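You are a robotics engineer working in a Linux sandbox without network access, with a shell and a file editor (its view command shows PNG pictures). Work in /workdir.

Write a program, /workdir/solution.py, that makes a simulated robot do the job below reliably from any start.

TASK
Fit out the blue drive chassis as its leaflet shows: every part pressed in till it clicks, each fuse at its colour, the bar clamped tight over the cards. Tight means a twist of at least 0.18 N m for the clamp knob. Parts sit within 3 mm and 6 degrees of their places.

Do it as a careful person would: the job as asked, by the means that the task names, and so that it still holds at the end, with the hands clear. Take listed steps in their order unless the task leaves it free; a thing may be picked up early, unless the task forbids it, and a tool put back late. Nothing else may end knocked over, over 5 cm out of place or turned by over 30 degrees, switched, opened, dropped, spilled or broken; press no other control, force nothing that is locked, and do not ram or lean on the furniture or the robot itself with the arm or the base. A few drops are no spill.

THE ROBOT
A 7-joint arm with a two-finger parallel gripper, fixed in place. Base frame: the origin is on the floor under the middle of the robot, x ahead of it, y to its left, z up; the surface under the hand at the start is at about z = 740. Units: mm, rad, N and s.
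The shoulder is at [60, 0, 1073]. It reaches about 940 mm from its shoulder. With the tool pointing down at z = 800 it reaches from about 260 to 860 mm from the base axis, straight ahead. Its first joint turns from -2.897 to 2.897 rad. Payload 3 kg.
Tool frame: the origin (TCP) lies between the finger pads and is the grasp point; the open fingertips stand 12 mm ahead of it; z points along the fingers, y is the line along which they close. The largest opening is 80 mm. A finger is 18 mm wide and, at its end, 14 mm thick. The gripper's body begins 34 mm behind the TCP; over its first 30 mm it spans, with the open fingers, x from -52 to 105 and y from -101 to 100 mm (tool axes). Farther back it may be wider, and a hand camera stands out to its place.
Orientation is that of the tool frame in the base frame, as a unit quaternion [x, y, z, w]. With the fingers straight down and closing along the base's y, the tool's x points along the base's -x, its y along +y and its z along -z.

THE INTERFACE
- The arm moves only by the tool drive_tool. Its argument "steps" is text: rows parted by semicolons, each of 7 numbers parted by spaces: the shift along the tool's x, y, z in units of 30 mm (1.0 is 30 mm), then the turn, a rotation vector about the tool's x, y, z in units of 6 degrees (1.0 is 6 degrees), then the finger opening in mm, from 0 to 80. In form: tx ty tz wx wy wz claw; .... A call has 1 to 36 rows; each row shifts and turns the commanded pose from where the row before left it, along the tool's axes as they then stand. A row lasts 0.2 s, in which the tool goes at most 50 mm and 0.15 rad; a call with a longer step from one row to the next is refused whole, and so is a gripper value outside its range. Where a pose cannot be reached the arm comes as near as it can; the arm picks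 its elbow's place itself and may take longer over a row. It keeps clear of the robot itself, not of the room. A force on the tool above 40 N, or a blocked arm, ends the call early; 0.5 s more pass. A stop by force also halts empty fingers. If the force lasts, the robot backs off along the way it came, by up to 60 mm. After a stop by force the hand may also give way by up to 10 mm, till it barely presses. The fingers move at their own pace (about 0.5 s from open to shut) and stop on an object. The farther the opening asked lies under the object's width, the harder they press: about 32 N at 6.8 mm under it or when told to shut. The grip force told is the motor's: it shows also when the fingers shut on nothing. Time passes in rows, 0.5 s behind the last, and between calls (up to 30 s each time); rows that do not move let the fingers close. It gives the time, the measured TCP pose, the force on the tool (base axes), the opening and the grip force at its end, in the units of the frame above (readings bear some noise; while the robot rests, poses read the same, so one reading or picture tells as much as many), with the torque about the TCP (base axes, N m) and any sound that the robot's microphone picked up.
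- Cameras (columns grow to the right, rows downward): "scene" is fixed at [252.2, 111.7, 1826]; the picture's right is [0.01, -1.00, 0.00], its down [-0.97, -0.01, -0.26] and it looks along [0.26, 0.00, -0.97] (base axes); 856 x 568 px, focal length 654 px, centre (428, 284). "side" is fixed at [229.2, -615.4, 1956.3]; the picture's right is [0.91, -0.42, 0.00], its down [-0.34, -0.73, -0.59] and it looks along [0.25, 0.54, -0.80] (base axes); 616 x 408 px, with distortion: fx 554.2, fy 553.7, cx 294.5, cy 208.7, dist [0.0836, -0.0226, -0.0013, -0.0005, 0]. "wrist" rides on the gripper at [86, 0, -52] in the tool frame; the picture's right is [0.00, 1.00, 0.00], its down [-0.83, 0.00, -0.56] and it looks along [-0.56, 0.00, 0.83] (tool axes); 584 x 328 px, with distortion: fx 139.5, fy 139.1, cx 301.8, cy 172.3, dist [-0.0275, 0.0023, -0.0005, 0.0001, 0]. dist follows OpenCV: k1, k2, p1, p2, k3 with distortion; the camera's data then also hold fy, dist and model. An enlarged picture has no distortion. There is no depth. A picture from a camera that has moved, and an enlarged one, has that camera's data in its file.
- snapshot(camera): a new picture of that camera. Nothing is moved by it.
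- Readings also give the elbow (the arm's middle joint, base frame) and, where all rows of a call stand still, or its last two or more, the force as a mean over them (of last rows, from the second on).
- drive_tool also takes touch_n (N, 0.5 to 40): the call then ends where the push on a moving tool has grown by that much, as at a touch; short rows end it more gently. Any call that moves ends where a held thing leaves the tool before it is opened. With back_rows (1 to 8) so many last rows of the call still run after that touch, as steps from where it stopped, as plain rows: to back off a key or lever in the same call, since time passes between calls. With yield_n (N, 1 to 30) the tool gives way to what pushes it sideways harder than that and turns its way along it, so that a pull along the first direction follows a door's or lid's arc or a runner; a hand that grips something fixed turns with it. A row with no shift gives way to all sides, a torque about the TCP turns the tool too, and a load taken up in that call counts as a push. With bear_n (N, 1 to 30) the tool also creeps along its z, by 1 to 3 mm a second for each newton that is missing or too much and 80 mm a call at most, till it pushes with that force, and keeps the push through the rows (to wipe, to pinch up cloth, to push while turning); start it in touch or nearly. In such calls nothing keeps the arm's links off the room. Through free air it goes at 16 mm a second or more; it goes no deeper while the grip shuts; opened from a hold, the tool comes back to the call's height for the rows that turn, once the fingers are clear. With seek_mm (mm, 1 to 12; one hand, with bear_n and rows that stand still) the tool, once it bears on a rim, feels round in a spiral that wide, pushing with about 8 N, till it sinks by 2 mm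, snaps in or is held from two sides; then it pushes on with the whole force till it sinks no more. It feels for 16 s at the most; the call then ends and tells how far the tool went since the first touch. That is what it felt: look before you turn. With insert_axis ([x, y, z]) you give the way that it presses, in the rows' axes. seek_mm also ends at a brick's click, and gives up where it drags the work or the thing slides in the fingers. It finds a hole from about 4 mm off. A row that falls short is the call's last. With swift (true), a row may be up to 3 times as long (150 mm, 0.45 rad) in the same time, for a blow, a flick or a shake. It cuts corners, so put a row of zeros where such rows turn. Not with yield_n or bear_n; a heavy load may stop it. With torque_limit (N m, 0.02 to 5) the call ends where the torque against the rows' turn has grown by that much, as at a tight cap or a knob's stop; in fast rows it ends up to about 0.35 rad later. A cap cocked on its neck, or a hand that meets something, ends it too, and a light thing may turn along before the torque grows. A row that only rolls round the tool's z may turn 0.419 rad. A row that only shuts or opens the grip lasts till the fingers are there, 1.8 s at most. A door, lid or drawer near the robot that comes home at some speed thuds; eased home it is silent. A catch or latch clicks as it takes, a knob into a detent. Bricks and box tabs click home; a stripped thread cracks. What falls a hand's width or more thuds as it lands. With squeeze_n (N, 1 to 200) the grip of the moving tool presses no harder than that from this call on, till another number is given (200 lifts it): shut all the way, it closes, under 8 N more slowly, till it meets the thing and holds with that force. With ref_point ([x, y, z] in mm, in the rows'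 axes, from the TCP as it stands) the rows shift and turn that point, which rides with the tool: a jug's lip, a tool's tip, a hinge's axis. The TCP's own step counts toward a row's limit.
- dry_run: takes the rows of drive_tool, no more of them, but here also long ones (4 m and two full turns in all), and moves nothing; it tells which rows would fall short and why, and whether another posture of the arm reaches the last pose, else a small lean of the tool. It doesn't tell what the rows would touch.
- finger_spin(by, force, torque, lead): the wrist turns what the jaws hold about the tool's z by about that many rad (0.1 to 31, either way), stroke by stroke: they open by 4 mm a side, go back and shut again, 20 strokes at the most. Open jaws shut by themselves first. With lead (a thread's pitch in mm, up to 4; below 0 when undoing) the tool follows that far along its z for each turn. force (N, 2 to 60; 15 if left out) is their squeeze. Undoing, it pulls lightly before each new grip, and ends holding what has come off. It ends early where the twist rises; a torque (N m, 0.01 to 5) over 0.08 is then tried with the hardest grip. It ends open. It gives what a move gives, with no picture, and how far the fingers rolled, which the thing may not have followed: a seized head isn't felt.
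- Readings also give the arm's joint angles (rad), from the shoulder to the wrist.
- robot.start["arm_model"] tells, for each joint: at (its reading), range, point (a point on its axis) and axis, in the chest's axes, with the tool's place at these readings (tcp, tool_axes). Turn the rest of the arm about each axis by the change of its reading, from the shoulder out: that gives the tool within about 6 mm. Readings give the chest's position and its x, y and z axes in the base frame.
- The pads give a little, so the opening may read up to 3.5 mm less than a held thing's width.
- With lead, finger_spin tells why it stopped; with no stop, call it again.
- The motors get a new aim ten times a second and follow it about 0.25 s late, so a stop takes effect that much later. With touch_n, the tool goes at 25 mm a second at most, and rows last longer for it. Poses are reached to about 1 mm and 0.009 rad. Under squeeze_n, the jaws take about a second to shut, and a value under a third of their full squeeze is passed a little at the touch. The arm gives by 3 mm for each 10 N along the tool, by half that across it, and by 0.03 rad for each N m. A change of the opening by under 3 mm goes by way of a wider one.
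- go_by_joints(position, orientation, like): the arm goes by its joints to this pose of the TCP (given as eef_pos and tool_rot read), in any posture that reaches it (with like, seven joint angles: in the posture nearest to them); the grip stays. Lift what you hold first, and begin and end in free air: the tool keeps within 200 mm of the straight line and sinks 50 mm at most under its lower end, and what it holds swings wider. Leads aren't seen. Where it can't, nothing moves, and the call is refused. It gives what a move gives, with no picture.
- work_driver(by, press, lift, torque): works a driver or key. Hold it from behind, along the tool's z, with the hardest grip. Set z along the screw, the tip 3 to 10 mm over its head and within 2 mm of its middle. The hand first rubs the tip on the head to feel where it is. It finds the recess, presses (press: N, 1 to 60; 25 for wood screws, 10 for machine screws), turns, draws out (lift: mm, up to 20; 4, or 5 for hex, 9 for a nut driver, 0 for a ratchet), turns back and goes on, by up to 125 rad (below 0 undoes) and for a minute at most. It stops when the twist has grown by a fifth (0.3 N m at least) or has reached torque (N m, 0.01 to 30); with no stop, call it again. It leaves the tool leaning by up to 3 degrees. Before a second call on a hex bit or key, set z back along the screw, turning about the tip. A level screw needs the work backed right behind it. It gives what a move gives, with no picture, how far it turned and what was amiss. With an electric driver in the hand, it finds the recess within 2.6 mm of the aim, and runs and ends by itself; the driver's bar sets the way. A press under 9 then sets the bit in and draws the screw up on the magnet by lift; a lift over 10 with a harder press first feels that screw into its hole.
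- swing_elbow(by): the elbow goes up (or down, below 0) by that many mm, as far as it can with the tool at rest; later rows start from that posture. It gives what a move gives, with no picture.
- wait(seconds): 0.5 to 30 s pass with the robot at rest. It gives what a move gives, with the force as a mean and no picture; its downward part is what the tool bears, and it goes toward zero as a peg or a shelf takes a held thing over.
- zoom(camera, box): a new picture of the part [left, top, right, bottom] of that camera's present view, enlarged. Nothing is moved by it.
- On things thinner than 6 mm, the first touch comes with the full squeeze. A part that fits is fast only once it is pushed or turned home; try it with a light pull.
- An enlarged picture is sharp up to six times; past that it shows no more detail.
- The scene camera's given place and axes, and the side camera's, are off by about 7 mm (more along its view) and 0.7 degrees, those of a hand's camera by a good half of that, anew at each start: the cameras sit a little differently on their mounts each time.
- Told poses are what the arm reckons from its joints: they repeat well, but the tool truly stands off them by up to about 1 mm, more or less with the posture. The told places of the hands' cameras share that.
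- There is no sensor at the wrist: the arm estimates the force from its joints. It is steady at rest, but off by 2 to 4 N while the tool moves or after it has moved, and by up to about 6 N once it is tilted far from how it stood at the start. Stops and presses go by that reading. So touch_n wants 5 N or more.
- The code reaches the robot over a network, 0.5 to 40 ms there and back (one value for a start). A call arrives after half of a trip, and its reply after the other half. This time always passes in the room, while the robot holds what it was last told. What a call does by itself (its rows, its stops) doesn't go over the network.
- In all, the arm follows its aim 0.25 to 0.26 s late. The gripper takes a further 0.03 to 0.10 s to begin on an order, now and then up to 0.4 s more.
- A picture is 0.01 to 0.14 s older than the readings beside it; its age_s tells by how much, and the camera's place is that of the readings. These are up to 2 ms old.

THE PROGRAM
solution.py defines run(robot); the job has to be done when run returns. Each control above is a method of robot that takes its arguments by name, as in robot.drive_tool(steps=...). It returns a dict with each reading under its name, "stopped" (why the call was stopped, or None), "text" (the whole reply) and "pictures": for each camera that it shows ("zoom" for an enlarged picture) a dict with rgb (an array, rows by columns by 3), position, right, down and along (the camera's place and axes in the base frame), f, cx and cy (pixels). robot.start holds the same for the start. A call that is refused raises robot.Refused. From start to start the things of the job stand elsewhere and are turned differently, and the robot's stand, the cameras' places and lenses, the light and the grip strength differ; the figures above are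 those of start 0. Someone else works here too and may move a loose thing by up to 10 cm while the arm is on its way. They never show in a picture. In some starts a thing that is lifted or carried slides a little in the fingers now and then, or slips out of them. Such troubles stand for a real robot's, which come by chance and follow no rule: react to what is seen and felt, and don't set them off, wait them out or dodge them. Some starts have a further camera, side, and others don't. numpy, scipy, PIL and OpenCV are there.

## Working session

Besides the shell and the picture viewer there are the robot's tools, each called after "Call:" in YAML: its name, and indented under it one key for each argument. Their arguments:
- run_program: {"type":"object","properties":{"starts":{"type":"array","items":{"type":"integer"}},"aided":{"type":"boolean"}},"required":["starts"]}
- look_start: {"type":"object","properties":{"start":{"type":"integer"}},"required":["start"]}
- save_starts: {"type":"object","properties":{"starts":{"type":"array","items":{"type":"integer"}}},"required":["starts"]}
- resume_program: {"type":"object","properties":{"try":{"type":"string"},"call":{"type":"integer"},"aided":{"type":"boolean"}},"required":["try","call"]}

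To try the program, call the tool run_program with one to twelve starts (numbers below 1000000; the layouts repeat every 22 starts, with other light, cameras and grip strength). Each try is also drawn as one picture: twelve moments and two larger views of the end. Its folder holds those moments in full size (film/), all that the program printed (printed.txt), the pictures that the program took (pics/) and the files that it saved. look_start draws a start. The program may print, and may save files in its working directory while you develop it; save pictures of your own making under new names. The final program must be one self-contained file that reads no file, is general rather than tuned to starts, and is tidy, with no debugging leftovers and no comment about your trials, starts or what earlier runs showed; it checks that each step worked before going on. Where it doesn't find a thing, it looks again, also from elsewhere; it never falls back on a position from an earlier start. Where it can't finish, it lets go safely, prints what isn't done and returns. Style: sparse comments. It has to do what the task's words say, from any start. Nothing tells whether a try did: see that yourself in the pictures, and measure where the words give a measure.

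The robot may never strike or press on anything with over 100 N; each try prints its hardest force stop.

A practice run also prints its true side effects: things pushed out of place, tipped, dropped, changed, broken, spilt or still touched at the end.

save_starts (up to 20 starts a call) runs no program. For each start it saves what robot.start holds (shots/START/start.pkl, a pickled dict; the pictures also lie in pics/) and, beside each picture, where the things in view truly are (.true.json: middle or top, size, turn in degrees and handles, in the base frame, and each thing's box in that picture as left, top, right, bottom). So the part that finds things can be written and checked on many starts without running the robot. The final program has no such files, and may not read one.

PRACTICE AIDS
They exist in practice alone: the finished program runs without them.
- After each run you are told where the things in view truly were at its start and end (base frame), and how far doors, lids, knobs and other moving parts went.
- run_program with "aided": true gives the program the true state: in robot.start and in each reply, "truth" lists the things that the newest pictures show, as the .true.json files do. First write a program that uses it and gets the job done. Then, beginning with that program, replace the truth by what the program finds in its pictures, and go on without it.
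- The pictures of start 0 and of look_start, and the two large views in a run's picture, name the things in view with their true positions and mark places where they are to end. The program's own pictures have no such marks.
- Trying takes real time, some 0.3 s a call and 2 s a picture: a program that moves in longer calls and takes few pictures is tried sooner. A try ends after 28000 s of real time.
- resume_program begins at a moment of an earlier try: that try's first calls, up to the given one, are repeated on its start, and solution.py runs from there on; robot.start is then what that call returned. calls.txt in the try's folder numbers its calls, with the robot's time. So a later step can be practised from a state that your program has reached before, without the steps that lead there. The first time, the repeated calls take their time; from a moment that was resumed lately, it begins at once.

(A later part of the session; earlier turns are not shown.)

```bash
cd /workdir && ls && cat build.sh && wc -l src/* && cat src/80_hand.py
```

```text
build.sh
dev
grid.py
mont.py
pics
runs
shots
solution.py
src
start0
zm.sh
#!/bin/bash
cd /workdir
if [ "$1" = dev ]; then cat src/[0-9]*.py $2 > solution.py; else cat src/[0-9]*.py | grep -v '#dbg$' > solution.py; fi
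cat src/[0-9]*.py > dev/sol.py
python3 -c "import solution" && wc -l solution.py
   213 src/10_geometry.py
   180 src/20_models.py
   270 src/30_vision.py
   138 src/35_parts.py
   265 src/40_finding.py
    96 src/45_ground.py
   211 src/50_arm.py
   147 src/55_scene.py
   172 src/60_cell.py
   154 src/65_finder.py
   246 src/70_planner.py
   242 src/80_hand.py
   185 src/90_job.py
  2519 total
# ---------------------------------------------------------------- handling parts

class Hand:
    """Takes a part, keeps an eye on how it sits in the fingers, and makes it fast."""

    def __init__(self, cell):
        self.cell, self.arm, self.scene = cell, cell.arm, cell.scene
        self.origin, self.unseen = None, []

    def feel_down(self, way, force=12.):
        """Moves till something is met, and tells how much of the way is left."""
        arm = self.arm
        goal, before = arm.aim[:3, 3] + way, arm.force
        for _ in range(3):
            stopped = arm.nudge(goal - arm.aim[:3, 3], 5, touch_n=force)
            self.cell.check_load()
            if not stopped or norm(arm.force - before) > 5:
                break
        return unit(way) @ (goal - arm.tool[:3, 3])

    def sight(self, part):
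        """The part as a picture from just above shows it; raises if it is no longer there."""
        picture = self.arm.photograph(part.middle, 2 if part.kind is BAR else 3.5)
        shape, others, upward = part.kind.shape, self.scene.around(part.middle, part), part.T[2, :3] ** 2
        spread = np.r_[1.5 - 1.2 * upward, .015 + .025 * upward]
        tries = [fit(shape, T, [picture], spread, (2, 1.2, .8, .6), others)[0]
                 for T in (part.T, slide_onto(shape, part.T, picture, 5, others))]
        marks = [support(shape, T, picture, others) for T in tries]
        best = int(marks[1].sum() > 1.2 * marks[0].sum())
        note("sight", picture.number, part.kind.name, untwist(inv(part.T) @ tries[best]) * (1, 1, 1, 57, 57, 57), len(marks[best]), marks[best].mean())  #dbg
        if len(marks[best]) < 30:
            return part.T
        if marks[best].mean() > .4 and norm(apply(tries[best], part.kind.middle) - part.middle) < 3.5:
            return tries[best]
        if any(norm(part.middle - point) < 1.5 for point in self.unseen):
            return part.T
        self.unseen.append(part.middle)
        self.scene.doubt(part)
        raise Trouble(f"the {part.kind.name} is no longer where it was")

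    def take(self, part, plan):
        arm, up = self.arm, approach(plan.pick)
        tips = apply(plan.pick, finger_skin(round(plan.opening)))[:, 2].min()
        rise = up * max(4, (part.levels.max() + 3 - tips) / up[2])
        self.cell.travel(shift(*rise + 14 * Z) @ plan.pick, plan.opening)
        lying = inv(part.T) @ plan.pick
        pick = self.sight(part) @ lying
        self.scene.doubt(part)
        arm.move(shift(*rise) @ pick)
        arm.settle(shift(*rise) @ pick, within=.4 if plan.opening < plan.span + 8 else .8)
        arrived = self.feel_down(-rise) < 3
        if arrived:
            arm.grip(0)
        askew = spans(part, plan.pick[None])[0]
        jammed = askew > plan.span + 2 and plan.span + 1 <= arm.width < askew + 3
        if not (arrived and (jammed or -2.4 < arm.width - plan.span < 1)):
            arm.grip(max(plan.opening, arm.width + 3.3 * arrived))
            arm.nudge(rise + 10 * Z, 8)
            part.merit = 0
            raise Trouble(f"the fingers did not get hold of the {part.kind.name}")
        part.grasp = (lying if jammed else plan.grasp) @ twist(untwist(inv(pick) @ arm.tool) * (1, 0, 1, 0, 1, 0))
        self.cell.load, self.origin = part, arm.tool

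    def lift(self, part):
        """Lifts a part just taken, alone; tells how clearly it then shows in the fingers."""
        arm, height = self.arm, part.kind.sink + 12
        lifted, pocketed = shift(z=height) @ arm.aim, self.scene.in_tray(part)
        stuck = arm.move(lifted, 8, touch_n=20)
        self.cell.check_load()
        if not stuck:
            self.cell.follow([lifted] * 2)
            picture, clarity, _ = self.inspect(part)
            if not (pocketed and self.scene.tray_came_up(picture, part, height)):
                return clarity
        self.feel_down((self.origin - arm.aim)[:3, 3], 15)
        self.let_go()
        if pocketed and part.kind in FUSES and lean(part.T) < 10:
            self.tip_out(part)
        raise Trouble(f"the {part.kind.name} did not come free")

    def tip_out(self, part):
        """Tips a fuse that is caught in the tray over its bottom edge; inwards, so that the tray stays down.

        The first stroke holds it by its ends, the second by a top corner and the opposite blade.
        """
        arm, (length, _, height), ground = self.arm, part.kind.size, self.scene.ground(part)
        part.T = self.sight(part)
        inwards = part.T[:3, 0] * np.sign(part.T[:3, 0] @ (self.scene.place_of("tray") - part.T)[:3, 3])
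        edge = shift(*apply(part.T, -height * Z)) @ turn(Z, heading(inwards)) @ shift(length / 2)
        for tcp, slant, sweep, opening in (((-14.4, 0, 22.5), 0, 30, 37), ((-11.6, 0, 19.2), -20, 42, 50)):
            arcs = [np.array([edge @ turn(Y, angle) @ shift(*tcp) @ turn(Y, slant) @ turn(Z, yaw) @ DOWN
                              for angle in range(0, sweep + 1, 3)]) for yaw in (90, -90)]
            note([(ground.palm_room(arc), ground.finger_room(arc[:1], opening)) for arc in arcs])  #dbg
            arc = max(arcs, key=lambda arc: ground.palm_room(arc).min())
            if min(ground.palm_room(arc).min(), ground.finger_room(arc[:1], opening)[0]) < 0:
                break
            self.cell.travel(shift(z=30) @ arc[0], opening)
            if self.feel_down(-30 * Z) < 3:
                arm.grip(0)
                arm.drive([*arc[1:], arc[-1]])
                arm.photograph(part.middle, 2.6)  #dbg
                arm.grip(opening)
            arm.move(arm.aim @ shift(z=-25), 8)
        part.merit = 0

    def inspect(self, part):
        """Measures how the part sits in the fingers. Returns the picture, how clear it is, and the change."""
        kind, corners = part.kind, part.kind.shape.corners
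        picture = self.arm.photograph(apply(self.arm.tool @ inv(part.grasp), corners.mean(0)), 2.6 if kind in SMALL_PARTS else 1.7)
        if kind is BAR:
            return picture, 1, 0
        merit, T = held_pose(kind, part.grasp, picture)
        change = norm(apply(T, corners) - apply(picture.tool @ inv(part.grasp), corners), axis=1).max()
        note("in hand", picture.number, kind.name, untwist(inv(picture.tool) @ T @ part.grasp) * (1, 1, 1, 57, 57, 57), "merit", merit, "moved", change)  #dbg
        INHAND.append((picture.number, kind.name, T))  #dbg
        if merit < .25:
            return picture, merit, 0
        part.grasp = inv(T) @ picture.tool
        return picture, merit, change

    def release(self, T):
        """Notes that the held part is now loose, at about this pose."""
        part, self.cell.load = self.cell.load, None
        part.T, part.grasp = T, None
        self.scene.doubt(part)

    def let_go(self, by=3.4):
        """Opens the fingers and draws them off the part."""
        arm, part = self.arm, self.cell.load
        self.release(arm.tool @ inv(part.grasp))
        arm.grip(arm.width + by)
        tips = apply(arm.tool, finger_skin(round(arm.opening)))[:, 2].min()
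        arm.nudge(approach(arm.tool) * max(6, part.levels.max() + 8 - tips), 6)

    def way_back(self, part):
        """The pose in which the held part goes back to where it was taken."""
        T = self.origin @ inv(part.grasp)
        return shift(z=max(0, part.levels.min() - apply(T, part.kind.shape.corners)[:, 2].min())) @ T

    def set_down(self, part, place):
        """Lowers a part and lets go. An upright one goes along its own axis and feels sideways for its pocket."""
        arm, upright = self.arm, lean(place) < 16
        above = (part.kind.sink + 2) * (place[:3, 2] if upright else Z)
        for aside in (0, -2.5, 2.5, -5, 5) if upright else (0,):
            over = shift(*above) @ place @ shift(y=aside) @ part.grasp
            arm.nudge((over - arm.aim)[2, 3] * Z)
            arm.move(over)
            arm.settle(over, apply(inv(part.grasp), -part.kind.size[2] * Z), .5)
            if self.feel_down(-above - .8 * Z, 8) < 4:
                break
            note("missed pocket", aside)  #dbg
        room = self.scene.ground().finger_room(shift(z=1) @ arm.tool[None], arm.width + 3)[0]
        self.let_go(3.4 + np.clip(room, 0, 8))

    def hover(self, part, place):
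        """A tool pose over the place, in which the held part and the fingers are clear."""
        tools = np.array([shift(z=part.kind.sink + height) @ place @ part.grasp for height in range(12, 43, 6)])
        return tools[np.argmax(self.scene.ground().finger_room(tools, self.arm.width) >= 3)]

    def push_in(self, part, seat):
        """Lowers the part into its seat as far as the fingers can take it; tells whether it went in."""
        arm, kind = self.arm, part.kind
        goal, enough, force = {BLOCK: (7, 8.4, 12), BAR: (0, 11, 10), KNOB: (4, 9.5, 8)}.get(kind, (-4, 0, 18))
        over, foot = shift(z=kind.sink + 2) @ seat @ part.grasp, apply(inv(part.grasp), kind.shape.corners[:, 2].min() * Z)
        drop = (over - arm.aim)[2, 3] * Z
        arm.snapped = False
        arm.move(shift(*-drop) @ over)
        arm.settle(shift(*-drop) @ over, foot, .5)
        if self.feel_down(drop) < 2:
            arm.settle(over, foot, degrees=.25 if kind is BAR else .5)
            self.feel_down((goal - kind.sink - 2) * Z, force)
        height = (arm.tool @ inv(part.grasp) - seat)[2, 3]
        note("pushed to", height, arm.snapped)  #dbg
        if not arm.snapped and height > enough:
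            axis = [round(float(v), 4) for v in -arm.aim[2, :3]]
            arm.drive([arm.aim] * 2, bear_n=25 if force > 12 else 10, seek_mm=3, insert_axis=axis)
            arm.aim = arm.tool
            self.cell.check_load()
            height = (arm.tool @ inv(part.grasp) - seat)[2, 3]
            note("sought to", height, arm.snapped)  #dbg
        return arm.snapped or height < max(enough, 4)

    def sees_at(self, part, seat, heights):
        """Whether a picture from here shows the part in its seat, within this range of heights."""
        kind, others = part.kind, self.scene.around(seat[:3, 3], part)
        picture = self.arm.photograph(apply(seat, kind.middle), 2 if kind is BAR else 3.5)
        tries = [fit(kind.shape, shift(z=height) @ seat, [picture], (.5, .5, 1.5, .015, .015, .015), (2, 1.2, .8, .6), others)[0]
                 for height in (0, 3.5, 7)]
        merit, T = max(((close_merit(kind, T, picture, others), T) for T in tries), key=lambda found: found[0])
        note("seen", picture.number, kind.name, untwist(inv(seat) @ T) * (1, 1, 1, 57, 57, 57), merit)  #dbg
        INHAND.append((picture.number, kind.name, T))  #dbg
        return merit > .45 and sits_in(kind, T, seat, heights)

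    def press(self, seat):
        """Presses on a part's top with shut fingers till it clicks; tells whether it is then at its level."""
        arm, over = self.arm, shift(*seat[:3, 3] + 25 * Z) @ DOWN
        arm.snapped = False
        for force in (15, 25, 35):
            self.cell.travel(over, 0)
            arm.settle(over, within=.6)
            height = self.feel_down(-(13 + .3 * force) * Z, force) - .3 * force
            note("pressed", height, arm.snapped)  #dbg
            arm.nudge(20 * Z, 10)
            if arm.snapped:
                return True
        return -5 < height < 2.5

    def tighten(self, seat, hold, sweep):
        """Turns a knob down its stud in strokes; tells whether it ended tight.

        The jaws are the torque limiter. They ride over the knob's corners at 0.25 to 0.35 N m,
        which shows in their opening.
        """
        arm, slips = self.arm, 0

        def tool(angle, height=0.):
            return seat @ shift(z=height) @ turn(Z, -angle) @ hold

        def arc(first, last, sinking):
            return [tool(angle, -sinking * angle / sweep) for angle in np.linspace(first, last, abs(last - first) // 8 + 2)]

        self.cell.travel(tool(0, 24), KNOB_OPENING)
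        arm.settle(tool(0, 24), within=.5)
        if self.feel_down(-24 * Z) > 3:
            raise Trouble("the fingers did not get round the knob")
        for _ in range(3000 // sweep):
            widths, arm.opening = [], 0
            for first, last in ((0, sweep - 30), (sweep - 30, sweep - 15), (sweep - 15, sweep)):
                stopped = arm.drive(arc(first, last, 1), squeeze_n=26)
                widths.append(arm.width)
                if stopped:
                    break
            note("stroke", widths, arm.reading["ft_torque"], stopped)  #dbg
            slips = slips + 1 if np.ptp(widths) > .9 else 0
            arm.grip(KNOB_OPENING, squeeze_n=200)
            if slips == 2 or stopped or min(widths) < 22:
                break
            self.cell.follow(arc(sweep, 0, 0))
        arm.nudge(24 * Z, 8)
        return slips == 2
```

```bash
cd /workdir && cat src/90_job.py && cat src/55_scene.py
```

```text
# ---------------------------------------------------------------- the job

class Job:
    TURNS = (-45, -30, -20, -10, 10, 20, 30)

    def __init__(self, robot):
        self.cell = Cell(robot)
        self.arm, self.scene = self.cell.arm, self.cell.scene
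        self.finder, self.planner, self.hand = Finder(self.cell), Planner(self.cell), Hand(self.cell)
        self.done, self.shunned, self.wary = {}, [], True

    def to_do(self, kinds):
        return [i for i, (kind, _) in enumerate(SEATS) if kind in kinds and i not in self.done]

    def choose(self, kind, seat):
        """The plan for the next part to take, and that part; it may be one that is in the way."""
        loose = [part for part in self.scene.loose()
                 if not any(wanted is part.kind and other is not seat and sits_in(wanted, part.T, other) for wanted, other in SEATS)]
        blocking = [part for part in loose
                    if min(solid.outside(apply(part.T, part.kind.skin)).min() for solid in kind.shape.placed(seat)) < 2]
        parts = blocking or sorted((part for part in loose if part.kind is kind), key=lambda part: lean(part.T))
        best = None
        for turns, part in product(((0,), self.TURNS), parts):
            if best is None or best[0].cost > (3 if turns == (0,) else 46):
                plan = self.planner.plan(part, seat if part.kind is kind else None, turns, self.shunned)
                best = (plan, part) if plan and (best is None or plan.cost < best[0].cost) else best
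        for part, other in product(parts, loose):
            if best is None and other not in parts and norm(other.middle - part.middle) < 110:
                plan = self.planner.plan(other, None, (0,), self.shunned)
                best = plan and (plan, other)
        return best

    def fetch(self, part, plan):
        """Takes a part. The first time that it looks other than expected, it goes back to be examined anew."""
        note("plan", part.kind.name, part.middle, "cost", plan.cost, "home", plan.home, "tilt", steepness(plan.pick), "opening", plan.opening, plan.grasp[:3, 3])  #dbg
        self.shunned.append(plan.pick)
        self.hand.take(part, plan)
        if self.hand.lift(part) < .47 and self.wary:
            self.wary, part.merit = False, 0
            self.hand.set_down(part, self.hand.way_back(part))
            raise Trouble(f"the {part.kind.name} did not sit in the fingers as expected")
        self.shunned.pop()

    def deliver(self, part, seat):
        """Carries the held part to its seat, or to a rest, and lets go; tells whether it went into the seat."""
        pushes = 0
        for attempt in range(6):
            plan = self.planner.place(part, seat, Grasps(part.grasp[None], np.array([self.arm.width + .6]), np.zeros(1)))
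            place = plan.place if plan else self.hand.way_back(part)
            note("deliver", plan and plan.cost, plan and plan.home, place[:3, 3], lean(place), steepness(place @ part.grasp))  #dbg
            self.cell.travel(self.hand.hover(part, place))
            picture, _, change = self.hand.inspect(part)
            if change > 3 and attempt < 4:
                continue
            place = self.corrected(place, picture, part)
            if not (plan and plan.home):
                self.hand.set_down(part, place)
                return False
            if self.hand.push_in(part, place):
                self.hand.let_go()
                return True
            self.arm.nudge((part.kind.sink + 5) * Z, 8)
            pushes += 1
            if pushes == 2:
                break
        part.merit = 0
        raise Trouble(f"the {part.kind.name} did not go in")

    def corrected(self, place, picture, held):
        """A place on a fixture, as the picture has that fixture; this also takes out the arm's error in this posture."""
        foot = place[:3, 3] * (1, 1, 0) + 6 * Z
        for name, (shape, T) in self.scene.fixtures.items():
            if shape in (CHASSIS, TRAY, RACK) and any(solid.outside(foot) < 0 for solid in shape.placed(T)):
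                mark, found = self.scene.sight_fixture(name, picture, held)
                note(name, untwist(inv(T) @ found) * (1, 1, 1, 57, 57, 57), mark)  #dbg
                if mark > .3:
                    if shape is not CHASSIS and norm((found - T)[:2, 3]) > 2:
                        self.scene.fixtures[name] = (shape, T @ twist(untwist(inv(T) @ found) * (1, 1, 0, 0, 0, 1)))
                    return found @ inv(T) @ place
        return place

    def fasten(self, part, seat):
        """Makes a part fast that sits in its seat; tells whether that worked."""
        if part.kind is BAR:
            return (part.T - seat)[2, 3] < 2.5
        if part.kind is KNOB:
            tight = self.hand.tighten(seat, *self.planner.stroke(part, seat))
            return tight and self.hand.sees_at(part, seat, 1.5)
        return self.hand.press(seat) and (self.arm.snapped or self.hand.sees_at(part, seat, 2))

    def recover(self):
        """After a trouble, sets a held part down, or notes a lost one as such."""
        for _ in range(2):
            with suppress(Trouble):
                if self.cell.holds():
                    self.deliver(self.cell.load, None)
        with suppress(Trouble):
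            if self.cell.holds():
                self.hand.feel_down(-self.arm.aim[2, 3] * Z, 8)
                self.hand.let_go()
        if self.cell.load is not None:
            T = self.arm.tool @ inv(self.cell.load.grasp)
            fall = apply(T, self.cell.load.kind.shape.corners)[:, 2].min() - self.scene.ground().under(T[:3, 3])
            self.hand.release(shift(z=-max(fall, 0)) @ T)

    def fill(self, kind, seat):
        """Gets a part of the kind into the seat and makes it fast; returns it, or None."""
        self.wary, stuck = True, False
        for _ in range(14):
            if self.arm.bumps > 3:
                raise Trouble("the arm keeps meeting something that it has not seen")
            if self.arm.reading["time_s"] > 2700: raise RuntimeError("too long")  #dbg
            try:
                self.finder.refresh(kind, seat)
                part = next((part for part in self.scene.loose(kind) if sits_in(kind, part.T, seat)), None)
                if part is None or stuck and kind is not KNOB:
                    plan, part = self.choose(kind, seat) or (None, None)
                    if part is None:
                        return None
                    self.fetch(part, plan)
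                    stuck = False
                    if not self.deliver(part, seat if part.kind is kind else None):
                        continue
                    if kind in CLICKING and self.arm.snapped:
                        return part
                    if kind not in CLICKING and not self.hand.sees_at(part, seat, 2.5 if kind is BAR else 10):
                        continue
                    part.T = seat
                stuck = True
                self.scene.doubt(part)
                if self.fasten(part, seat):
                    return part
            except Trouble as trouble:
                print(f"At {self.arm.reading['time_s']:.0f} s {trouble}.")
                note("TROUBLE", trouble)  #dbg
                self.recover()
        return None

    def complete(self, i):
        part = self.fill(*SEATS[i])
        if part:
            part.T, part.fitted, part.doubted = SEATS[i][1], True, False
            self.done[i] = part
            note("DONE", part.kind.name, time.process_time())  #dbg

    def mend(self):
        """After a part was heard to pop out, presses all of them home again."""
        self.arm.popped = False
        for i, part in list(self.done.items()):
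            with suppress(Trouble):
                if part.kind in CLICKING and (part.kind not in CARDS or self.to_do([BAR])) and not self.hand.press(part.T):
                    self.done.pop(i).fitted = False
                    self.scene.doubt(part)
                    self.complete(i)

    def work(self):
        self.cell.find_chassis()
        self.finder.take_stock()
        for stage, needs in ((CLICKING, []), ([BAR], CARDS), ([KNOB], [BAR])):
            for i in 2 * self.to_do(stage):
                if i not in self.done and not self.to_do(needs):
                    self.complete(i)
                for _ in range(3):
                    if self.arm.popped:
                        self.mend()

    def withdraw(self):
        self.recover()
        with suppress(Trouble):
            self.cell.travel(shift(-170, 0, 260) @ DOWN)


def run(robot):
    job = Job(robot)
    try:
        job.work()
    except Trouble as trouble:
        print(f"Stopped: {trouble}.")
    except Exception: traceback.print_exc()  #dbg
    job.withdraw()
    left = ", ".join(SEATS[i][0].name for i in job.to_do(CLICKING + [BAR, KNOB]))
    print(f"Not fitted: {left}." if left else "The chassis is fitted out.")
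    pickle.dump(dict(frame=job.arm.frame, lens=job.arm.lens, mount=job.arm.mount, shots=SHOTS, inhand=INHAND, clutter=job.scene.clutter[::4, ::4], fix={k: v[1] for k, v in job.scene.fixtures.items()}, parts=[(p.kind.name, p.T, p.merit) for p in job.scene.parts]), open("state.pkl", "wb"))  #dbg
    print("cpu", round(time.process_time()), "MB", resource.getrusage(0).ru_maxrss // 1000)  #dbg
    open("log.txt", "w").write("\n".join(LOG))  #dbg
# ---------------------------------------------------------------- what is known of the table

def over_chassis(point):
    return CHASSIS.solids[2].outside(point * (1, 1, 0) + 6 * Z) < -2


class Scene:
    """Fixtures, parts and clutter. Until they have been seen, generous bounds stand for them."""

    def __init__(self):
        self.fixtures = {"chassis": (CHASSIS, np.eye(4)), "wall": (WALL, np.eye(4)),
                         "leaflet": (LEAFLET, shift(100)), "other leaflet": (LEAFLET, shift(100, -690))}
        self.parts, self.pictures, self.blanks = [], [], []
        self.clutter = np.full(Ground.SIZE, 95, np.float32)
        self.grounds = {}

    def place_of(self, name):
        return self.fixtures[name][1] if name in self.fixtures else None

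    def loose(self, kind=None):
        return [part for part in self.parts if not part.fitted and kind in (None, part.kind)]

    def doubt(self, part):
        """Notes that a part may have moved, which puts the pictures out of date."""
        part.doubted, self.pictures = True, []

    def solids(self, *without):
        things = [*self.fixtures.values(), *((p.kind.shape, p.T) for p in self.parts if p not in without and p.grasp is None)]
        return [solid for shape, T in things for solid in shape.placed(T)]

    def around(self, point, *without, radius=170):
        """The solids that may hide something at the point."""
        return [solid for solid in self.solids(*without) if solid.outside(point) < radius]

    def ground(self, *without):
        solids = self.solids(*without)
        key = (sum(solid.corners.sum() for solid in solids), len(solids), self.clutter.sum())
        if key not in self.grounds:
            self.grounds = dict([*self.grounds.items()][-2:] + [(key, Ground(solids, self.clutter))])
        return self.grounds[key]

    def floors(self, kind, point):
        """The levels at which a part near the point may rest."""
        if over_chassis(point):
            highest = self.ground().under(point + grid(-12, 13, -12, 13, 6)).max()
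            return list(np.arange(BOARD_TOP, max(highest, SOCKET_TOP) + 1, 5.3))
        floors = [0]
        for name, level in (("tray", TRAY_TOP), ("rack", RACK_TOP)):
            if name in self.fixtures:
                shape, T = self.fixtures[name]
                if shape.placed(T)[0].outside(point * (1, 1, 0) + 3 * Z) < 8:
                    floors += [level, max(level - (4 if kind is KNOB else kind.sink), 0)]
        return floors

    def in_tray(self, part):
        """Whether a part reaches down into a pocket of the tray."""
        tray, points = self.place_of("tray"), apply(part.T, part.kind.shape.corners)
        return tray is not None and TRAY.placed(tray)[0].outside(points).min() < -4

    def overlap(self, part):
        """How deep a part's body would reach into something else."""
        points = apply(part.T, part.kind.shape.solids[0].skin(5))
        return -min([points[:, 2].min()] + [solid.outside(points).min() for solid in self.around(part.middle, part, radius=40)])

    def in_sight(self, eyes, point):
        """For each eye, the share of a small disc round the point that it sees."""
        solids = self.around(point, *(part for part in self.parts if norm(part.middle - point) < 15))
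        spots = point + np.column_stack([ring(0, 0, 8, 6), np.full(6, 3)])
        return np.mean([first_hit(solids, spot, np.reshape(eyes, (-1, 3)) - spot) > 1 for spot in spots], 0)

    def views(self, point, most, least_scale=0.):
        """The closest pictures that show a point from different sides."""
        pictures = [p for p in self.pictures if p.scale(point) >= least_scale and p.shows(point, 20)]
        pictures.sort(key=lambda p: -p.scale(point))
        chosen = []
        for picture, share in zip(pictures, self.in_sight([p.eye for p in pictures], point)):
            apart = all(norm(swing(unit(picture.eye - point), unit(other.eye - point))) > .22 for other in chosen)
            if apart and share > .3 and first_hit(picture.hand, picture.eye, (point - picture.eye)[None])[0] > 1:
                chosen.append(picture)
        return chosen[:most]

    def find_fixtures(self):
        pictures, walls = self.pictures, CHASSIS.solids

        def settle_on(name, shape, guesses, least):
            T = max(guesses, key=lambda T: agreement(shape, [T] * len(pictures), pictures, walls))
            T, poses = fit(shape, T, pictures, (4, 4, .5, .003, .003, .03), (4, 3, 2, 1.5, 1), walls)
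            note(name, untwist(T) * (1, 1, 1, 57, 57, 57), agreement(shape, poses, pictures, walls))  #dbg
            if agreement(shape, poses, pictures, walls) > least:
                self.fixtures[name] = (shape, T)

        for name, shape, x, ys in (("leaflet", LEAFLET, 125, (-30, 30)), ("other leaflet", LEAFLET, 125, (-750, -690)),
                                   ("plates", PLATES, 0, (-540, -500))):
            seeing = [p for p in pictures if len(visible_edges(shape, shift(x, ys[1]), p, walls)[0]) > 60]
            guesses = [slide_onto(shape, shift(x, y), p, 35, walls) for p in seeing for y in ys]
            settle_on(name, shape, guesses + [shift(x, ys[1])], .45)
        tray = spot_flat(TRAY, TRAY_TOP, pictures, grid(-260, 240, -520, 420, 2), range(0, 360, 3))
        settle_on("tray", TRAY, [tray], .4)

    def best_fit(self, shape, guesses, picture, held, spread=(1, 1, .6, .002, .002, .003), reaches=(2, 1.2, .8, .6)):
        """How well a close picture, taken with a part in the hand, shows a fixture near one of the guesses, and where."""
        others = held.kind.shape.placed(picture.tool @ inv(held.grasp))
        others += [solid for part in self.parts if part is not held for solid in part.solids]
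        tries = [fit(shape, guess, [picture], spread, reaches, others)[0] for guess in guesses]
        return max(((agreement(shape, [T], [picture], others), T) for T in tries), key=lambda match: match[0])

    def sight_fixture(self, name, picture, held):
        shape, T = self.fixtures[name]
        guesses = [T @ shift(x, y) for x, y in product((0,) if shape is CHASSIS else (0, -3, 3), repeat=2)]
        return self.best_fit(shape, guesses, picture, held)

    def tray_came_up(self, picture, held, height):
        """Whether the tray shows better hanging from a part that was lifted out of it than lying on the table."""
        foot = shift(*held.middle * (1, 1, 0) + TRAY_TOP * Z)
        guesses = [shift(z=height) @ foot @ spin(np.radians((a, b, 0))) @ inv(foot) @ self.place_of("tray")
                   for a, b in product(range(-9, 10, 3), repeat=2)]
        hanging, _ = self.best_fit(TRAY, guesses, picture, held, (2, 2, 3, .03, .03, .01), (4, 2.5, 1.5, .8))
        note("tray", hanging, self.sight_fixture("tray", picture, held)[0])  #dbg
        return hanging > max(.36, self.sight_fixture("tray", picture, held)[0])

    def spot_rack(self):
        """The rack's rough place, by its row of card handles."""
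        pictures, area = self.pictures, grid(-400, 290, -520, 440, 2)
        depths = [depth_image(picture, self.solids()) for picture in pictures]
        handles = hull(pictures, [p.mask("red", "blue") for p in pictures], depths, area + 82 * Z)[0] ** 3

        def template(yaw, step):
            x, y, _ = np.moveaxis(grid(-90, 91, -90, 91, step) @ turn(Z, yaw)[:3, :3], -1, 0)
            return (abs(x) < 20) * (abs(y) < 70) * (abs((y + 15) % RACK_PITCH - 15) < 6) - .3 * (abs(x) < 32) * (abs(y) < 80)

        return best_match(handles.astype(np.float32), template, area, range(-90, 90, 2))[1]

    def candidates(self, colour, near=None, radius=150):
        """Points at which a part of this colour may lie, the likeliest first."""
        area = grid(-420, 280, -520, 440, 3) if near is None else grid(-radius, radius, -radius, radius, 3) + near * (1, 1, 0)
        solids = self.solids()
        depths = [depth_image(picture, solids) for picture in self.pictures]
        found = blobs(colour, self.pictures, depths, area.astype(np.float32), range(4, 40 if near is None else 61, 7))
        leaflet = LEAFLET.placed(self.place_of("leaflet"))[0]

        def unlikely(point):
            return leaflet.outside(point) < 7 or any(norm(point - blank) < 15 for blank in self.blanks)

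        found.sort(key=lambda blob: -blob[0] * (.3 if unlikely(blob[1]) else 1))
        return [point for _, point in found if min(solid.outside(point) for solid in solids) > -1]
```

```bash
cd /workdir && cat src/20_models.py && cat src/50_arm.py
```

```text
# ---------------------------------------------------------------- the kit and the hand

ROW_X, CAGE_X, SOCKET_TOP, BOARD_TOP, GUIDE_TOP = -56.5, 41.5, 23., 12.4, 57.3
CARD_YS, FUSE_YS, RELAY_YS = (64, 32, 0, -32, -64), (125, 98, 71), (33, -12)
BLOCK_YS, POST_YS, POST_TOP, STUD_TOP = (-48, -102, -75, -129), (112.2, -112.2), 100.5, 121.4
TRAY_TOP, RACK_TOP, RACK_PITCH, RACK_CARD_TOP = 17.5, 26., 30., 90.
TRAY_POCKETS = [(3, y) for y in (-57, -19, 19, 57)]


def chassis_shape():
    s = Shape(3.)
    s.box(-96.9, 0, 2.75, 299.1, 0, 22, edges="top side")
    s.box(96.9, 0, 2.75, 299.1, 0, 50, edges="top side")
    s.box(0, 0, 196.6, 299.1, 0, BOARD_TOP, edges="")
    s.print_on_top(oblong(0, 0, 191.1, 293.6), BOARD_TOP)
    for side in (-1, 1):
        low, high = sorted((side * 149.55, side * 146.8))
        s.prism([(0, -98.3), (0, 98.3), (50, 98.3), (22, -98.3)], low, high, axis=1, edges="")
        for y in (low, high):
            s.mark([(-98.3, y, 22), (98.3, y, 50)], Z, False)
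        s.box(71.3, side * 157.8, 30, 16.4, 0, 3, edges="")
        s.prism(ring(71.3, side * 158.5, 6, 8), 3, 9, edges="")
        s.box(CAGE_X + side * 42.2, 0, 2.8, 149.2, BOARD_TOP, GUIDE_TOP, edges="top side foot")
        s.box(CAGE_X + side * 37, 0, 7.4, 149.2, BOARD_TOP, GUIDE_TOP - .5, edges="")
        for y in (-48, -16, 16, 48):
            s.print_on_top(oblong(CAGE_X + side * 35.9, y, 5.4, 23.1), GUIDE_TOP)
    for y in POST_YS:
        s.prism(ring(CAGE_X, y, 6.3, 6), BOARD_TOP, POST_TOP, edges="top")
        s.prism(ring(CAGE_X, y, 3, 8), POST_TOP, STUD_TOP, edges="")
    for y in CARD_YS:
        s.box(CAGE_X, y, 66, 9.9, BOARD_TOP, SOCKET_TOP, edges="top")
        s.mark([(-2.1, y + dy, z) for dy, z in oblong(0, 44.5, 19.8, 8.4)], -X)
    for y in FUSE_YS:
        s.box(ROW_X, y, 34.8, 15, BOARD_TOP, SOCKET_TOP, edges="top side foot", bevel=.5)
        s.mark([(x, y + dy, BOARD_TOP) for x, dy in oblong(-17.3, 0, 10, 24.3)], Z, False)
        for dx in (-8, 8):
            s.print_on_top(oblong(ROW_X + dx, y, 10.2, 3.8), SOCKET_TOP - .3)
    for y in RELAY_YS:
        s.box(ROW_X, y, 31.8, 31.8, BOARD_TOP, SOCKET_TOP, edges="top foot", bevel=.5)
        for dy in (-8, 8):
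            s.print_on_top(oblong(ROW_X, y + dy, 26.1, 3.8), SOCKET_TOP - .3)
    for y in BLOCK_YS:
        s.box(ROW_X, y, 35.1, 15.1, BOARD_TOP, SOCKET_TOP + .2, edges="top", bevel=.3)
        s.print_on_top(oblong(ROW_X, y, 29.4, 9.5), SOCKET_TOP)
    return s


def tray_shape():
    s = Shape(3.)
    s.box(0, 0, 198, 150, 0, TRAY_TOP, edges="top", bevel=.5)
    holes = [oblong(-71.3, y, 26.4, 3.15) for y in (-46, 0, 46)]
    holes += [oblong(x, y, 28.4, 8.25) for x, y in TRAY_POCKETS]
    holes += [oblong(78, y, 22.3, 19) for y in (-35, 35)]
    for hole in holes:
        s.print_on_top(hole, TRAY_TOP)
    return s


def rack_shape():
    s = Shape(3.)
    s.box(0, 0, 92, 156, 0, RACK_TOP, edges="top", bevel=.5)
    for k in range(-2, 3):
        s.print_on_top(oblong(0, k * RACK_PITCH, 78, 3), RACK_TOP)
    return s


def leaflet_shape():
    s = Shape(3.)
    s.prism([(0, 0), (0, 250), (420, 250), (420, 242)], -210.5, 210.5, axis=1, edges="")
    s.mark([(115, -210.5, 200), (0, -210.5, 0), (0, 210.5, 0), (115, 210.5, 200)], unit(np.array([-1, 0, .58])), False)
    return s


def rests_shape():
    s = Shape()
    for x in (-80, 80):
        s.box(x, 0, 11, 37, -20, -8)
    return s


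def plates_shape():
    """The two plates of the neighbouring kit, on their frame."""
    s = Shape(3.)
    for x, top in ((53, 17), (-40, 28)):
        s.box(x, 0, 60, 160, 0, top, edges="top")
    for y in (-52, 52):
        s.box(4, y, 172, 11, 0, 10, edges="")
    return s


def wall_shape():
    s = Shape()
    s.box(400, 0, 180, 1500, 0, 900)
    return s


def add_blade(shape, x, y, width, top, tip):
    a, b = x - width / 2, x + width / 2
    outline = [(top, a), (top, b), (tip + 2.2, b), (tip, b - 1.5), (tip, a + 1.5), (tip + 2.2, a)]
    shape.prism(outline, y - .75, y + .75, axis=1, edges="top bottom")


def fuse_shape():
    s = Shape()
    s.box(0, 0, 28.8, 8.9, -21.5, 0, bevel=.7)
    for x in (-8, 8):
        add_blade(s, x, 0, 8.3, -21.5, -31.5)
    return s


def relay_shape():
    s = Shape()
    s.box(0, 0, 27.8, 27.8, -26, 0, bevel=1.2)
    for x, y in product((-7.2, 7.2), (-8, 8)):
        add_blade(s, x, y, 6.7, -26, -35.5)
    return s


def block_shape():
    s = Shape()
    s.box(0, 0, 30.9, 13, -18.8, 0, bevel=.8)
    s.box(0, 0, 27, 7.1, -28, -18.8, edges="side bottom")
    for x in (-11.4, -3.8, 3.8, 11.4):
        s.print_on_top(ring(x, 0, 2.7, 8), .2)
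        for side in (-1, 1):
            s.mark([(u, side * 6.5, z) for u, z in oblong(x, -8.9, 4.5, 6.2)], side * Y)
    return s


def knob_shape():
    s = Shape()
    s.prism(ring(0, 0, 14.5, 10), -12, 0, edges="top bottom")
    s.prism(ring(0, 0, 8, 10), -17, -12, edges="bottom")
    s.print_on_top(ring(0, 0, 3, 12), 0)
    s.mark([(x, y, -17) for x, y in ring(0, 0, 3, 12)], -Z)
    return s


def bar_shape():
    s = Shape(3.)
    s.box(0, 0, 248, 20, -8, 0, edges="top bottom")
    for x in POST_YS:
        s.print_on_top(ring(x, 0, 3.8, 16), 0)
    return s


def card_shape(heat_sink):
    s = Shape()
    s.box(0, 0, 40, 11.8, -18.3, 0, bevel=1.2)
    s.box(0, 0, 76, 2.1, -76, -16)
    s.box(-11.3, 0, 36.5, 2.1, -84, -76, edges="bottom")
    if heat_sink:
        s.box(0, -6, 28, 10, -50, -24, edges="top")
    return s


@lru_cache(None)
def finger_shape(opening):
    s = Shape()
    for side in (-1, 1):
        profile = [(0, 12), (14, 12), (14, -4), (26, -24), (26, -34), (0, -34)]
        for part in (profile[:3] + [(0, -4)], [(0, -4)] + profile[2:]):
            s.prism([(side * (opening / 2 + y), z) for y, z in part], -9, 9, axis=0, edges="")
    return s


def palm_shape():
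    s = Shape()
    s.prism([(-34, -20), (-34, 20), (-60, 30), (-100, 30), (-100, -30), (-60, -30)], -101, 101, axis=1)
    s.box(-42, 0, 24, 60, -100, -45)
    s.prism([(-45, 97), (-66, 111), (-82, 90), (-60, 74)], -24, 24, axis=1)
    s.box(58, 0, 60, 48, -90, -64)
    s.prism(ring(0, 0, 48, 12), -290, -100)
    return s


CHASSIS, TRAY, RACK, PLATES = chassis_shape(), tray_shape(), rack_shape(), plates_shape()
LEAFLET, RESTS, WALL, PALM = leaflet_shape(), rests_shape(), wall_shape(), palm_shape()


# ---------------------------------------------------------------- the arm

class Linkage:
    """The arm's joints, to foresee what it can reach and where its links will be."""

    def __init__(self, start):
        model = start["arm_model"]
        chest = pose(np.transpose(start["chest axes"]), start["chest position"])
        self.rest = np.array(model["at"])
        self.low, self.high = np.transpose(model["range"])
        self.points = apply(chest, model["point"])
        self.axes = unit(np.array(model["axis"]) @ chest[:3, :3].T)
        self.tool = chest @ pose(Rotation.from_matrix(np.transpose(model["tool_axes"])).as_matrix(), model["tcp"])
        wrist = apply(inv(self.tool), self.points[5])
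        self.wrist_depth, self.wrist_radius = -wrist[2], norm(wrist[:2])
        stretched = [self.forward(np.r_[self.rest[:3], bend, self.rest[4:]])[1] for bend in np.arange(.2, .9, .05)]
        self.reach = max(norm(points[5] - points[1]) for points in stretched)

    def slack(self, tools):
        """How much reach the arm has to spare, at best, in poses in the base frame."""
        way = apply(tools, -self.wrist_depth * Z) - self.points[1]
        along = (way * tools[:, :3, 2]).sum(1)
        return self.reach - np.hypot(along, np.sqrt((way ** 2).sum(1) - along ** 2) - self.wrist_radius)

    def forward(self, joints):
        turns = Rotation.from_rotvec(self.axes * (joints - self.rest)[:, None]).as_matrix()
        links = pose(turns, self.points - np.einsum("nij,nj->ni", turns, self.points))
        for i in range(1, 7):
            links[i] = links[i - 1] @ links[i]
        points = np.einsum("nij,nj->ni", links[:, :3, :3], self.points) + links[:, :3, 3]
        return links[6] @ self.tool, points, np.einsum("nij,nj->ni", links[:, :3, :3], self.axes)

    def elbow_up(self, target):
        """Rough joint angles for a pose in the base frame."""
        azimuth, middle = np.arctan2(target[1, 3], target[0, 3]), (self.low[6] + self.high[6]) / 2
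        roll = middle + wrap(azimuth - np.radians(bearing(target)[1]) - middle)
        return np.array([azimuth, .5, 0, 1.7, 0, .9, roll])

    def yaw_between(self, joints, start, target):
        """About how many degrees to turn from start to target, so that the last joint keeps off its stops."""
        first, last = self.elbow_up(start), self.elbow_up(target)
        return np.degrees(joints[6] + last[0] - first[0] - last[6])

    def solve(self, target, joints=None, rounds=12):
        """Joint angles for a pose in the base frame, or None; with no joints given, elbow up."""
        centring = .3 if joints is None else 0
        if joints is None:
            joints, rounds = self.elbow_up(target), 30
        for _ in range(rounds):
            tool, points, axes = self.forward(joints)
            error = np.r_[(target - tool)[:3, 3] / 300, untwist(target @ inv(tool))[3:]]
            if norm(error) < .002:
                return joints
            rates = np.vstack([np.cross(axes, tool[:3, 3] - points).T / 300, axes.T])
            back = rates.T @ inv(rates @ rates.T + 1e-3 * np.eye(6))
            wish = np.array([0, 0, -centring * joints[2], 0, 0, 0, 0])
            step = back @ error + min(1, 20 * norm(error)) * (wish - back @ rates @ wish)
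            joints = joints + step * min(1, .4 / abs(step).max())
            joints = np.clip(joints, self.low + (.08, .08, .08, .42, .08, .1, .1), self.high - .1)
        return None

    def balls(self, joints):
        """Centres and radii of spheres round the wrist and the forearm."""
        _, points, axes = self.forward(joints)
        places = [(0, 0, 62), (90, 0, 60), (85, 90, 52), (70, 170, 55), (0, 260, 68)]
        return [(points[5] + side * axes[5] - back * axes[4], radius) for side, back, radius in places]


def bearing(T):
    """A tool pose as its swing away from straight down and its yaw in degrees."""
    tilt = swing(-Z, T[:3, 2])
    return tilt, heading(-(spin(-tilt) @ T)[:3, 0])


def between(A, B, mm=42., degrees=7.5, about=0.):
    """Poses from A (left out) to B, a row apart at the most, turning the way round that is nearest to about."""
    (tilt_a, yaw_a), (tilt_b, yaw_b) = bearing(A), bearing(B)
    yaw = about + (yaw_b - yaw_a - about + 180) % 360 - 180
    way = (B - A)[:3, 3]
    count = int(max(norm(way) / mm, (abs(yaw) + np.degrees(norm(tilt_b - tilt_a))) / degrees)) + 1
    return [shift(*(A[:3, 3] + t * way)) @ spin(tilt_a + t * (tilt_b - tilt_a)) @ turn(Z, yaw_a + t * yaw) @ DOWN
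            for t in np.arange(1, count + 1) / count]


class Arm:
    """Drives the robot in the chassis frame and keeps track of the commanded pose."""

    def __init__(self, robot):
        self.robot, self.reading = robot, robot.start
        self.linkage = Linkage(robot.start)
        self.camera = Picture(robot.start["pictures"]["wrist"])
        self.frame, self.lens = np.eye(4), np.eye(4)
        self.aim = self.tool
        self.mount = inv(self.tool) @ self.camera.told
        self.opening = self.width
        self.snapped, self.popped, self.bumps = False, False, 0

    @property
    def tool(self):
        rotation = Rotation.from_quat(self.reading["tool_rot"]).as_matrix()
        return inv(self.frame) @ pose(rotation, self.reading["eef_pos"])

    @property
    def width(self):
        return self.reading["gripper_width"]

    @property
    def force(self):
        return np.array(self.reading["ft_force"])

    @property
    def joints(self):
        return np.array(self.reading["joint angles"])

    def set_frame(self, frame, lens):
        self.aim = inv(frame) @ self.frame @ self.aim
        self.frame, self.lens = frame, lens

    def take(self, reply):
        self.reading = reply
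        self.snapped |= any(sound in reply["text"] for sound in ("snap", "click"))
        self.popped |= "pop" in reply["text"]
        self.bumps += "passed its limit" in (reply["stopped"] or "")
        extra = [l for l in reply["text"].split("\n") if not l.startswith(("time_s", "eef_pos", "tool_rot", "ft_", "mean force", "gripper_", "joint", "elbow", "chest"))]  #dbg
        LOG.append(f"{reply['time_s']} {self.tool[:3, 3]} tilt {np.degrees(bearing(self.tool)[0][:2])} yaw {bearing(self.tool)[1]:.1f} err {(self.tool - self.aim)[:3, 3]} F {reply['ft_force']} Tz {reply['ft_torque'][2]} w {self.width} {reply['gripper_force']} q {reply['joint angles']} {' '.join(extra)}")  #dbg
        return reply["stopped"]

    def drive(self, path, **options):
        """Goes through the poses, one row each, and tells why it stopped early, if it did."""
        for first in range(0, len(path), 36):
            start, rows = self.aim, []
            for target in path[first:first + 36]:
                step = untwist(inv(self.aim) @ target)
                rows.append([*step[:3] / 30, *np.degrees(step[3:]) / 6, self.opening])
                self.aim = target
            steps = ";".join(" ".join(f"{value:.5f}" for value in row) for row in rows)
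            try:
                stopped = self.take(self.robot.drive_tool(steps=steps, **options))
            except self.robot.Refused as refusal:
                self.aim = start
                raise Trouble(f"a move was refused ({refusal})")
            if not stopped and "out of reach" in self.reading["text"] and self.miss(self.aim) > 3:
                stopped = "stopped at the end of its reach"
            if stopped:
                way = unit((self.aim - start)[:3, 3])
                on_line = shift(*way * (way @ (self.tool - self.aim)[:3, 3])) @ self.aim
                self.aim = on_line if "row's line" in stopped and np.allclose(start[:3, :3], self.aim[:3, :3]) else self.tool
                return stopped
        return None

    def miss(self, target):
        """How far the tool is from a pose; a degree counts as a mm."""
        way = untwist(inv(target) @ self.tool)
        return norm(np.r_[way[:3], np.degrees(way[3:])])

    def resync(self):
        """In free air, draws the reckoned command towards the measured pose, allowing for friction."""
        way = untwist(inv(self.aim) @ self.tool)
        self.aim = self.aim @ twist(np.r_[.35 * way[:3], unit(way[3:]) * max(0, norm(way[3:]) - .009)])

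    def raise_elbow(self):
        if abs(self.joints[2]) > .3:
            with suppress(self.robot.Refused):
                self.take(self.robot.swing_elbow(by=150))

    def turn_shoulder(self):
        """Takes up the usual posture for the present pose; the arm is less exact in its mirror image."""
        goal = self.frame @ self.aim
        like = self.linkage.solve(goal)
        if like is not None:
            with suppress(self.robot.Refused):
                orientation = Rotation.from_matrix(goal[:3, :3]).as_quat().tolist()
                if self.take(self.robot.go_by_joints(position=goal[:3, 3].tolist(), orientation=orientation, like=like.tolist())):
                    self.aim = self.tool

    def move(self, target, mm=42., **options):
        return self.drive(between(self.aim, target, mm), **options)

    def nudge(self, way, mm=42., **options):
        return self.move(shift(*way) @ self.aim, mm, **options)

    def grip(self, opening, **options):
        self.opening = float(np.clip(opening, 0, 80))
        return self.drive([self.aim] * 2, **options)

    def settle(self, target, tip=(0, 0, 0), within=.3, degrees=.5):
        """Brings a point of the tool exactly to its place, against the joints' friction."""
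        for _ in range(7):
            miss = apply(target, tip) - apply(self.tool, tip)
            twisted = untwist(inv(self.tool) @ target)[3:]
            straight = np.degrees(norm(twisted)) < degrees
            if norm(miss * (1, 1, .5)) < within and straight or norm((self.tool - self.aim)[:3, 3]) > 3:
                return
            turned = self.aim if straight else self.aim @ shift(*tip) @ spin(.6 * twisted) @ inv(shift(*tip))
            if self.move(shift(*.6 * miss * min(1, 5 / norm(miss))) @ turned):
                return

    def photograph(self, point, zoom):
        """An enlarged picture of the hand camera, round a point."""
        self.camera.T = self.tool @ self.mount @ self.lens
        half = self.camera.size / 2 / zoom
        middle = np.clip(self.camera.project(np.asarray(point, float)), half, self.camera.size - half)
        box = [round(float(value), 1) for value in (*middle - half, *middle + half)]
        picture = Picture(self.robot.zoom(camera="wrist", box=box)["pictures"]["zoom"])
        picture.T = inv(self.frame) @ picture.told @ self.lens
        picture.tool = picture.T @ inv(self.mount @ self.lens)
        picture.hand = finger_shape(round(self.width)).placed(picture.tool) + PALM.placed(picture.tool)[:1]
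        picture.number = len(SHOTS); SHOTS.append((picture.told, picture.T, picture.tool, self.width))  #dbg
        return picture
```

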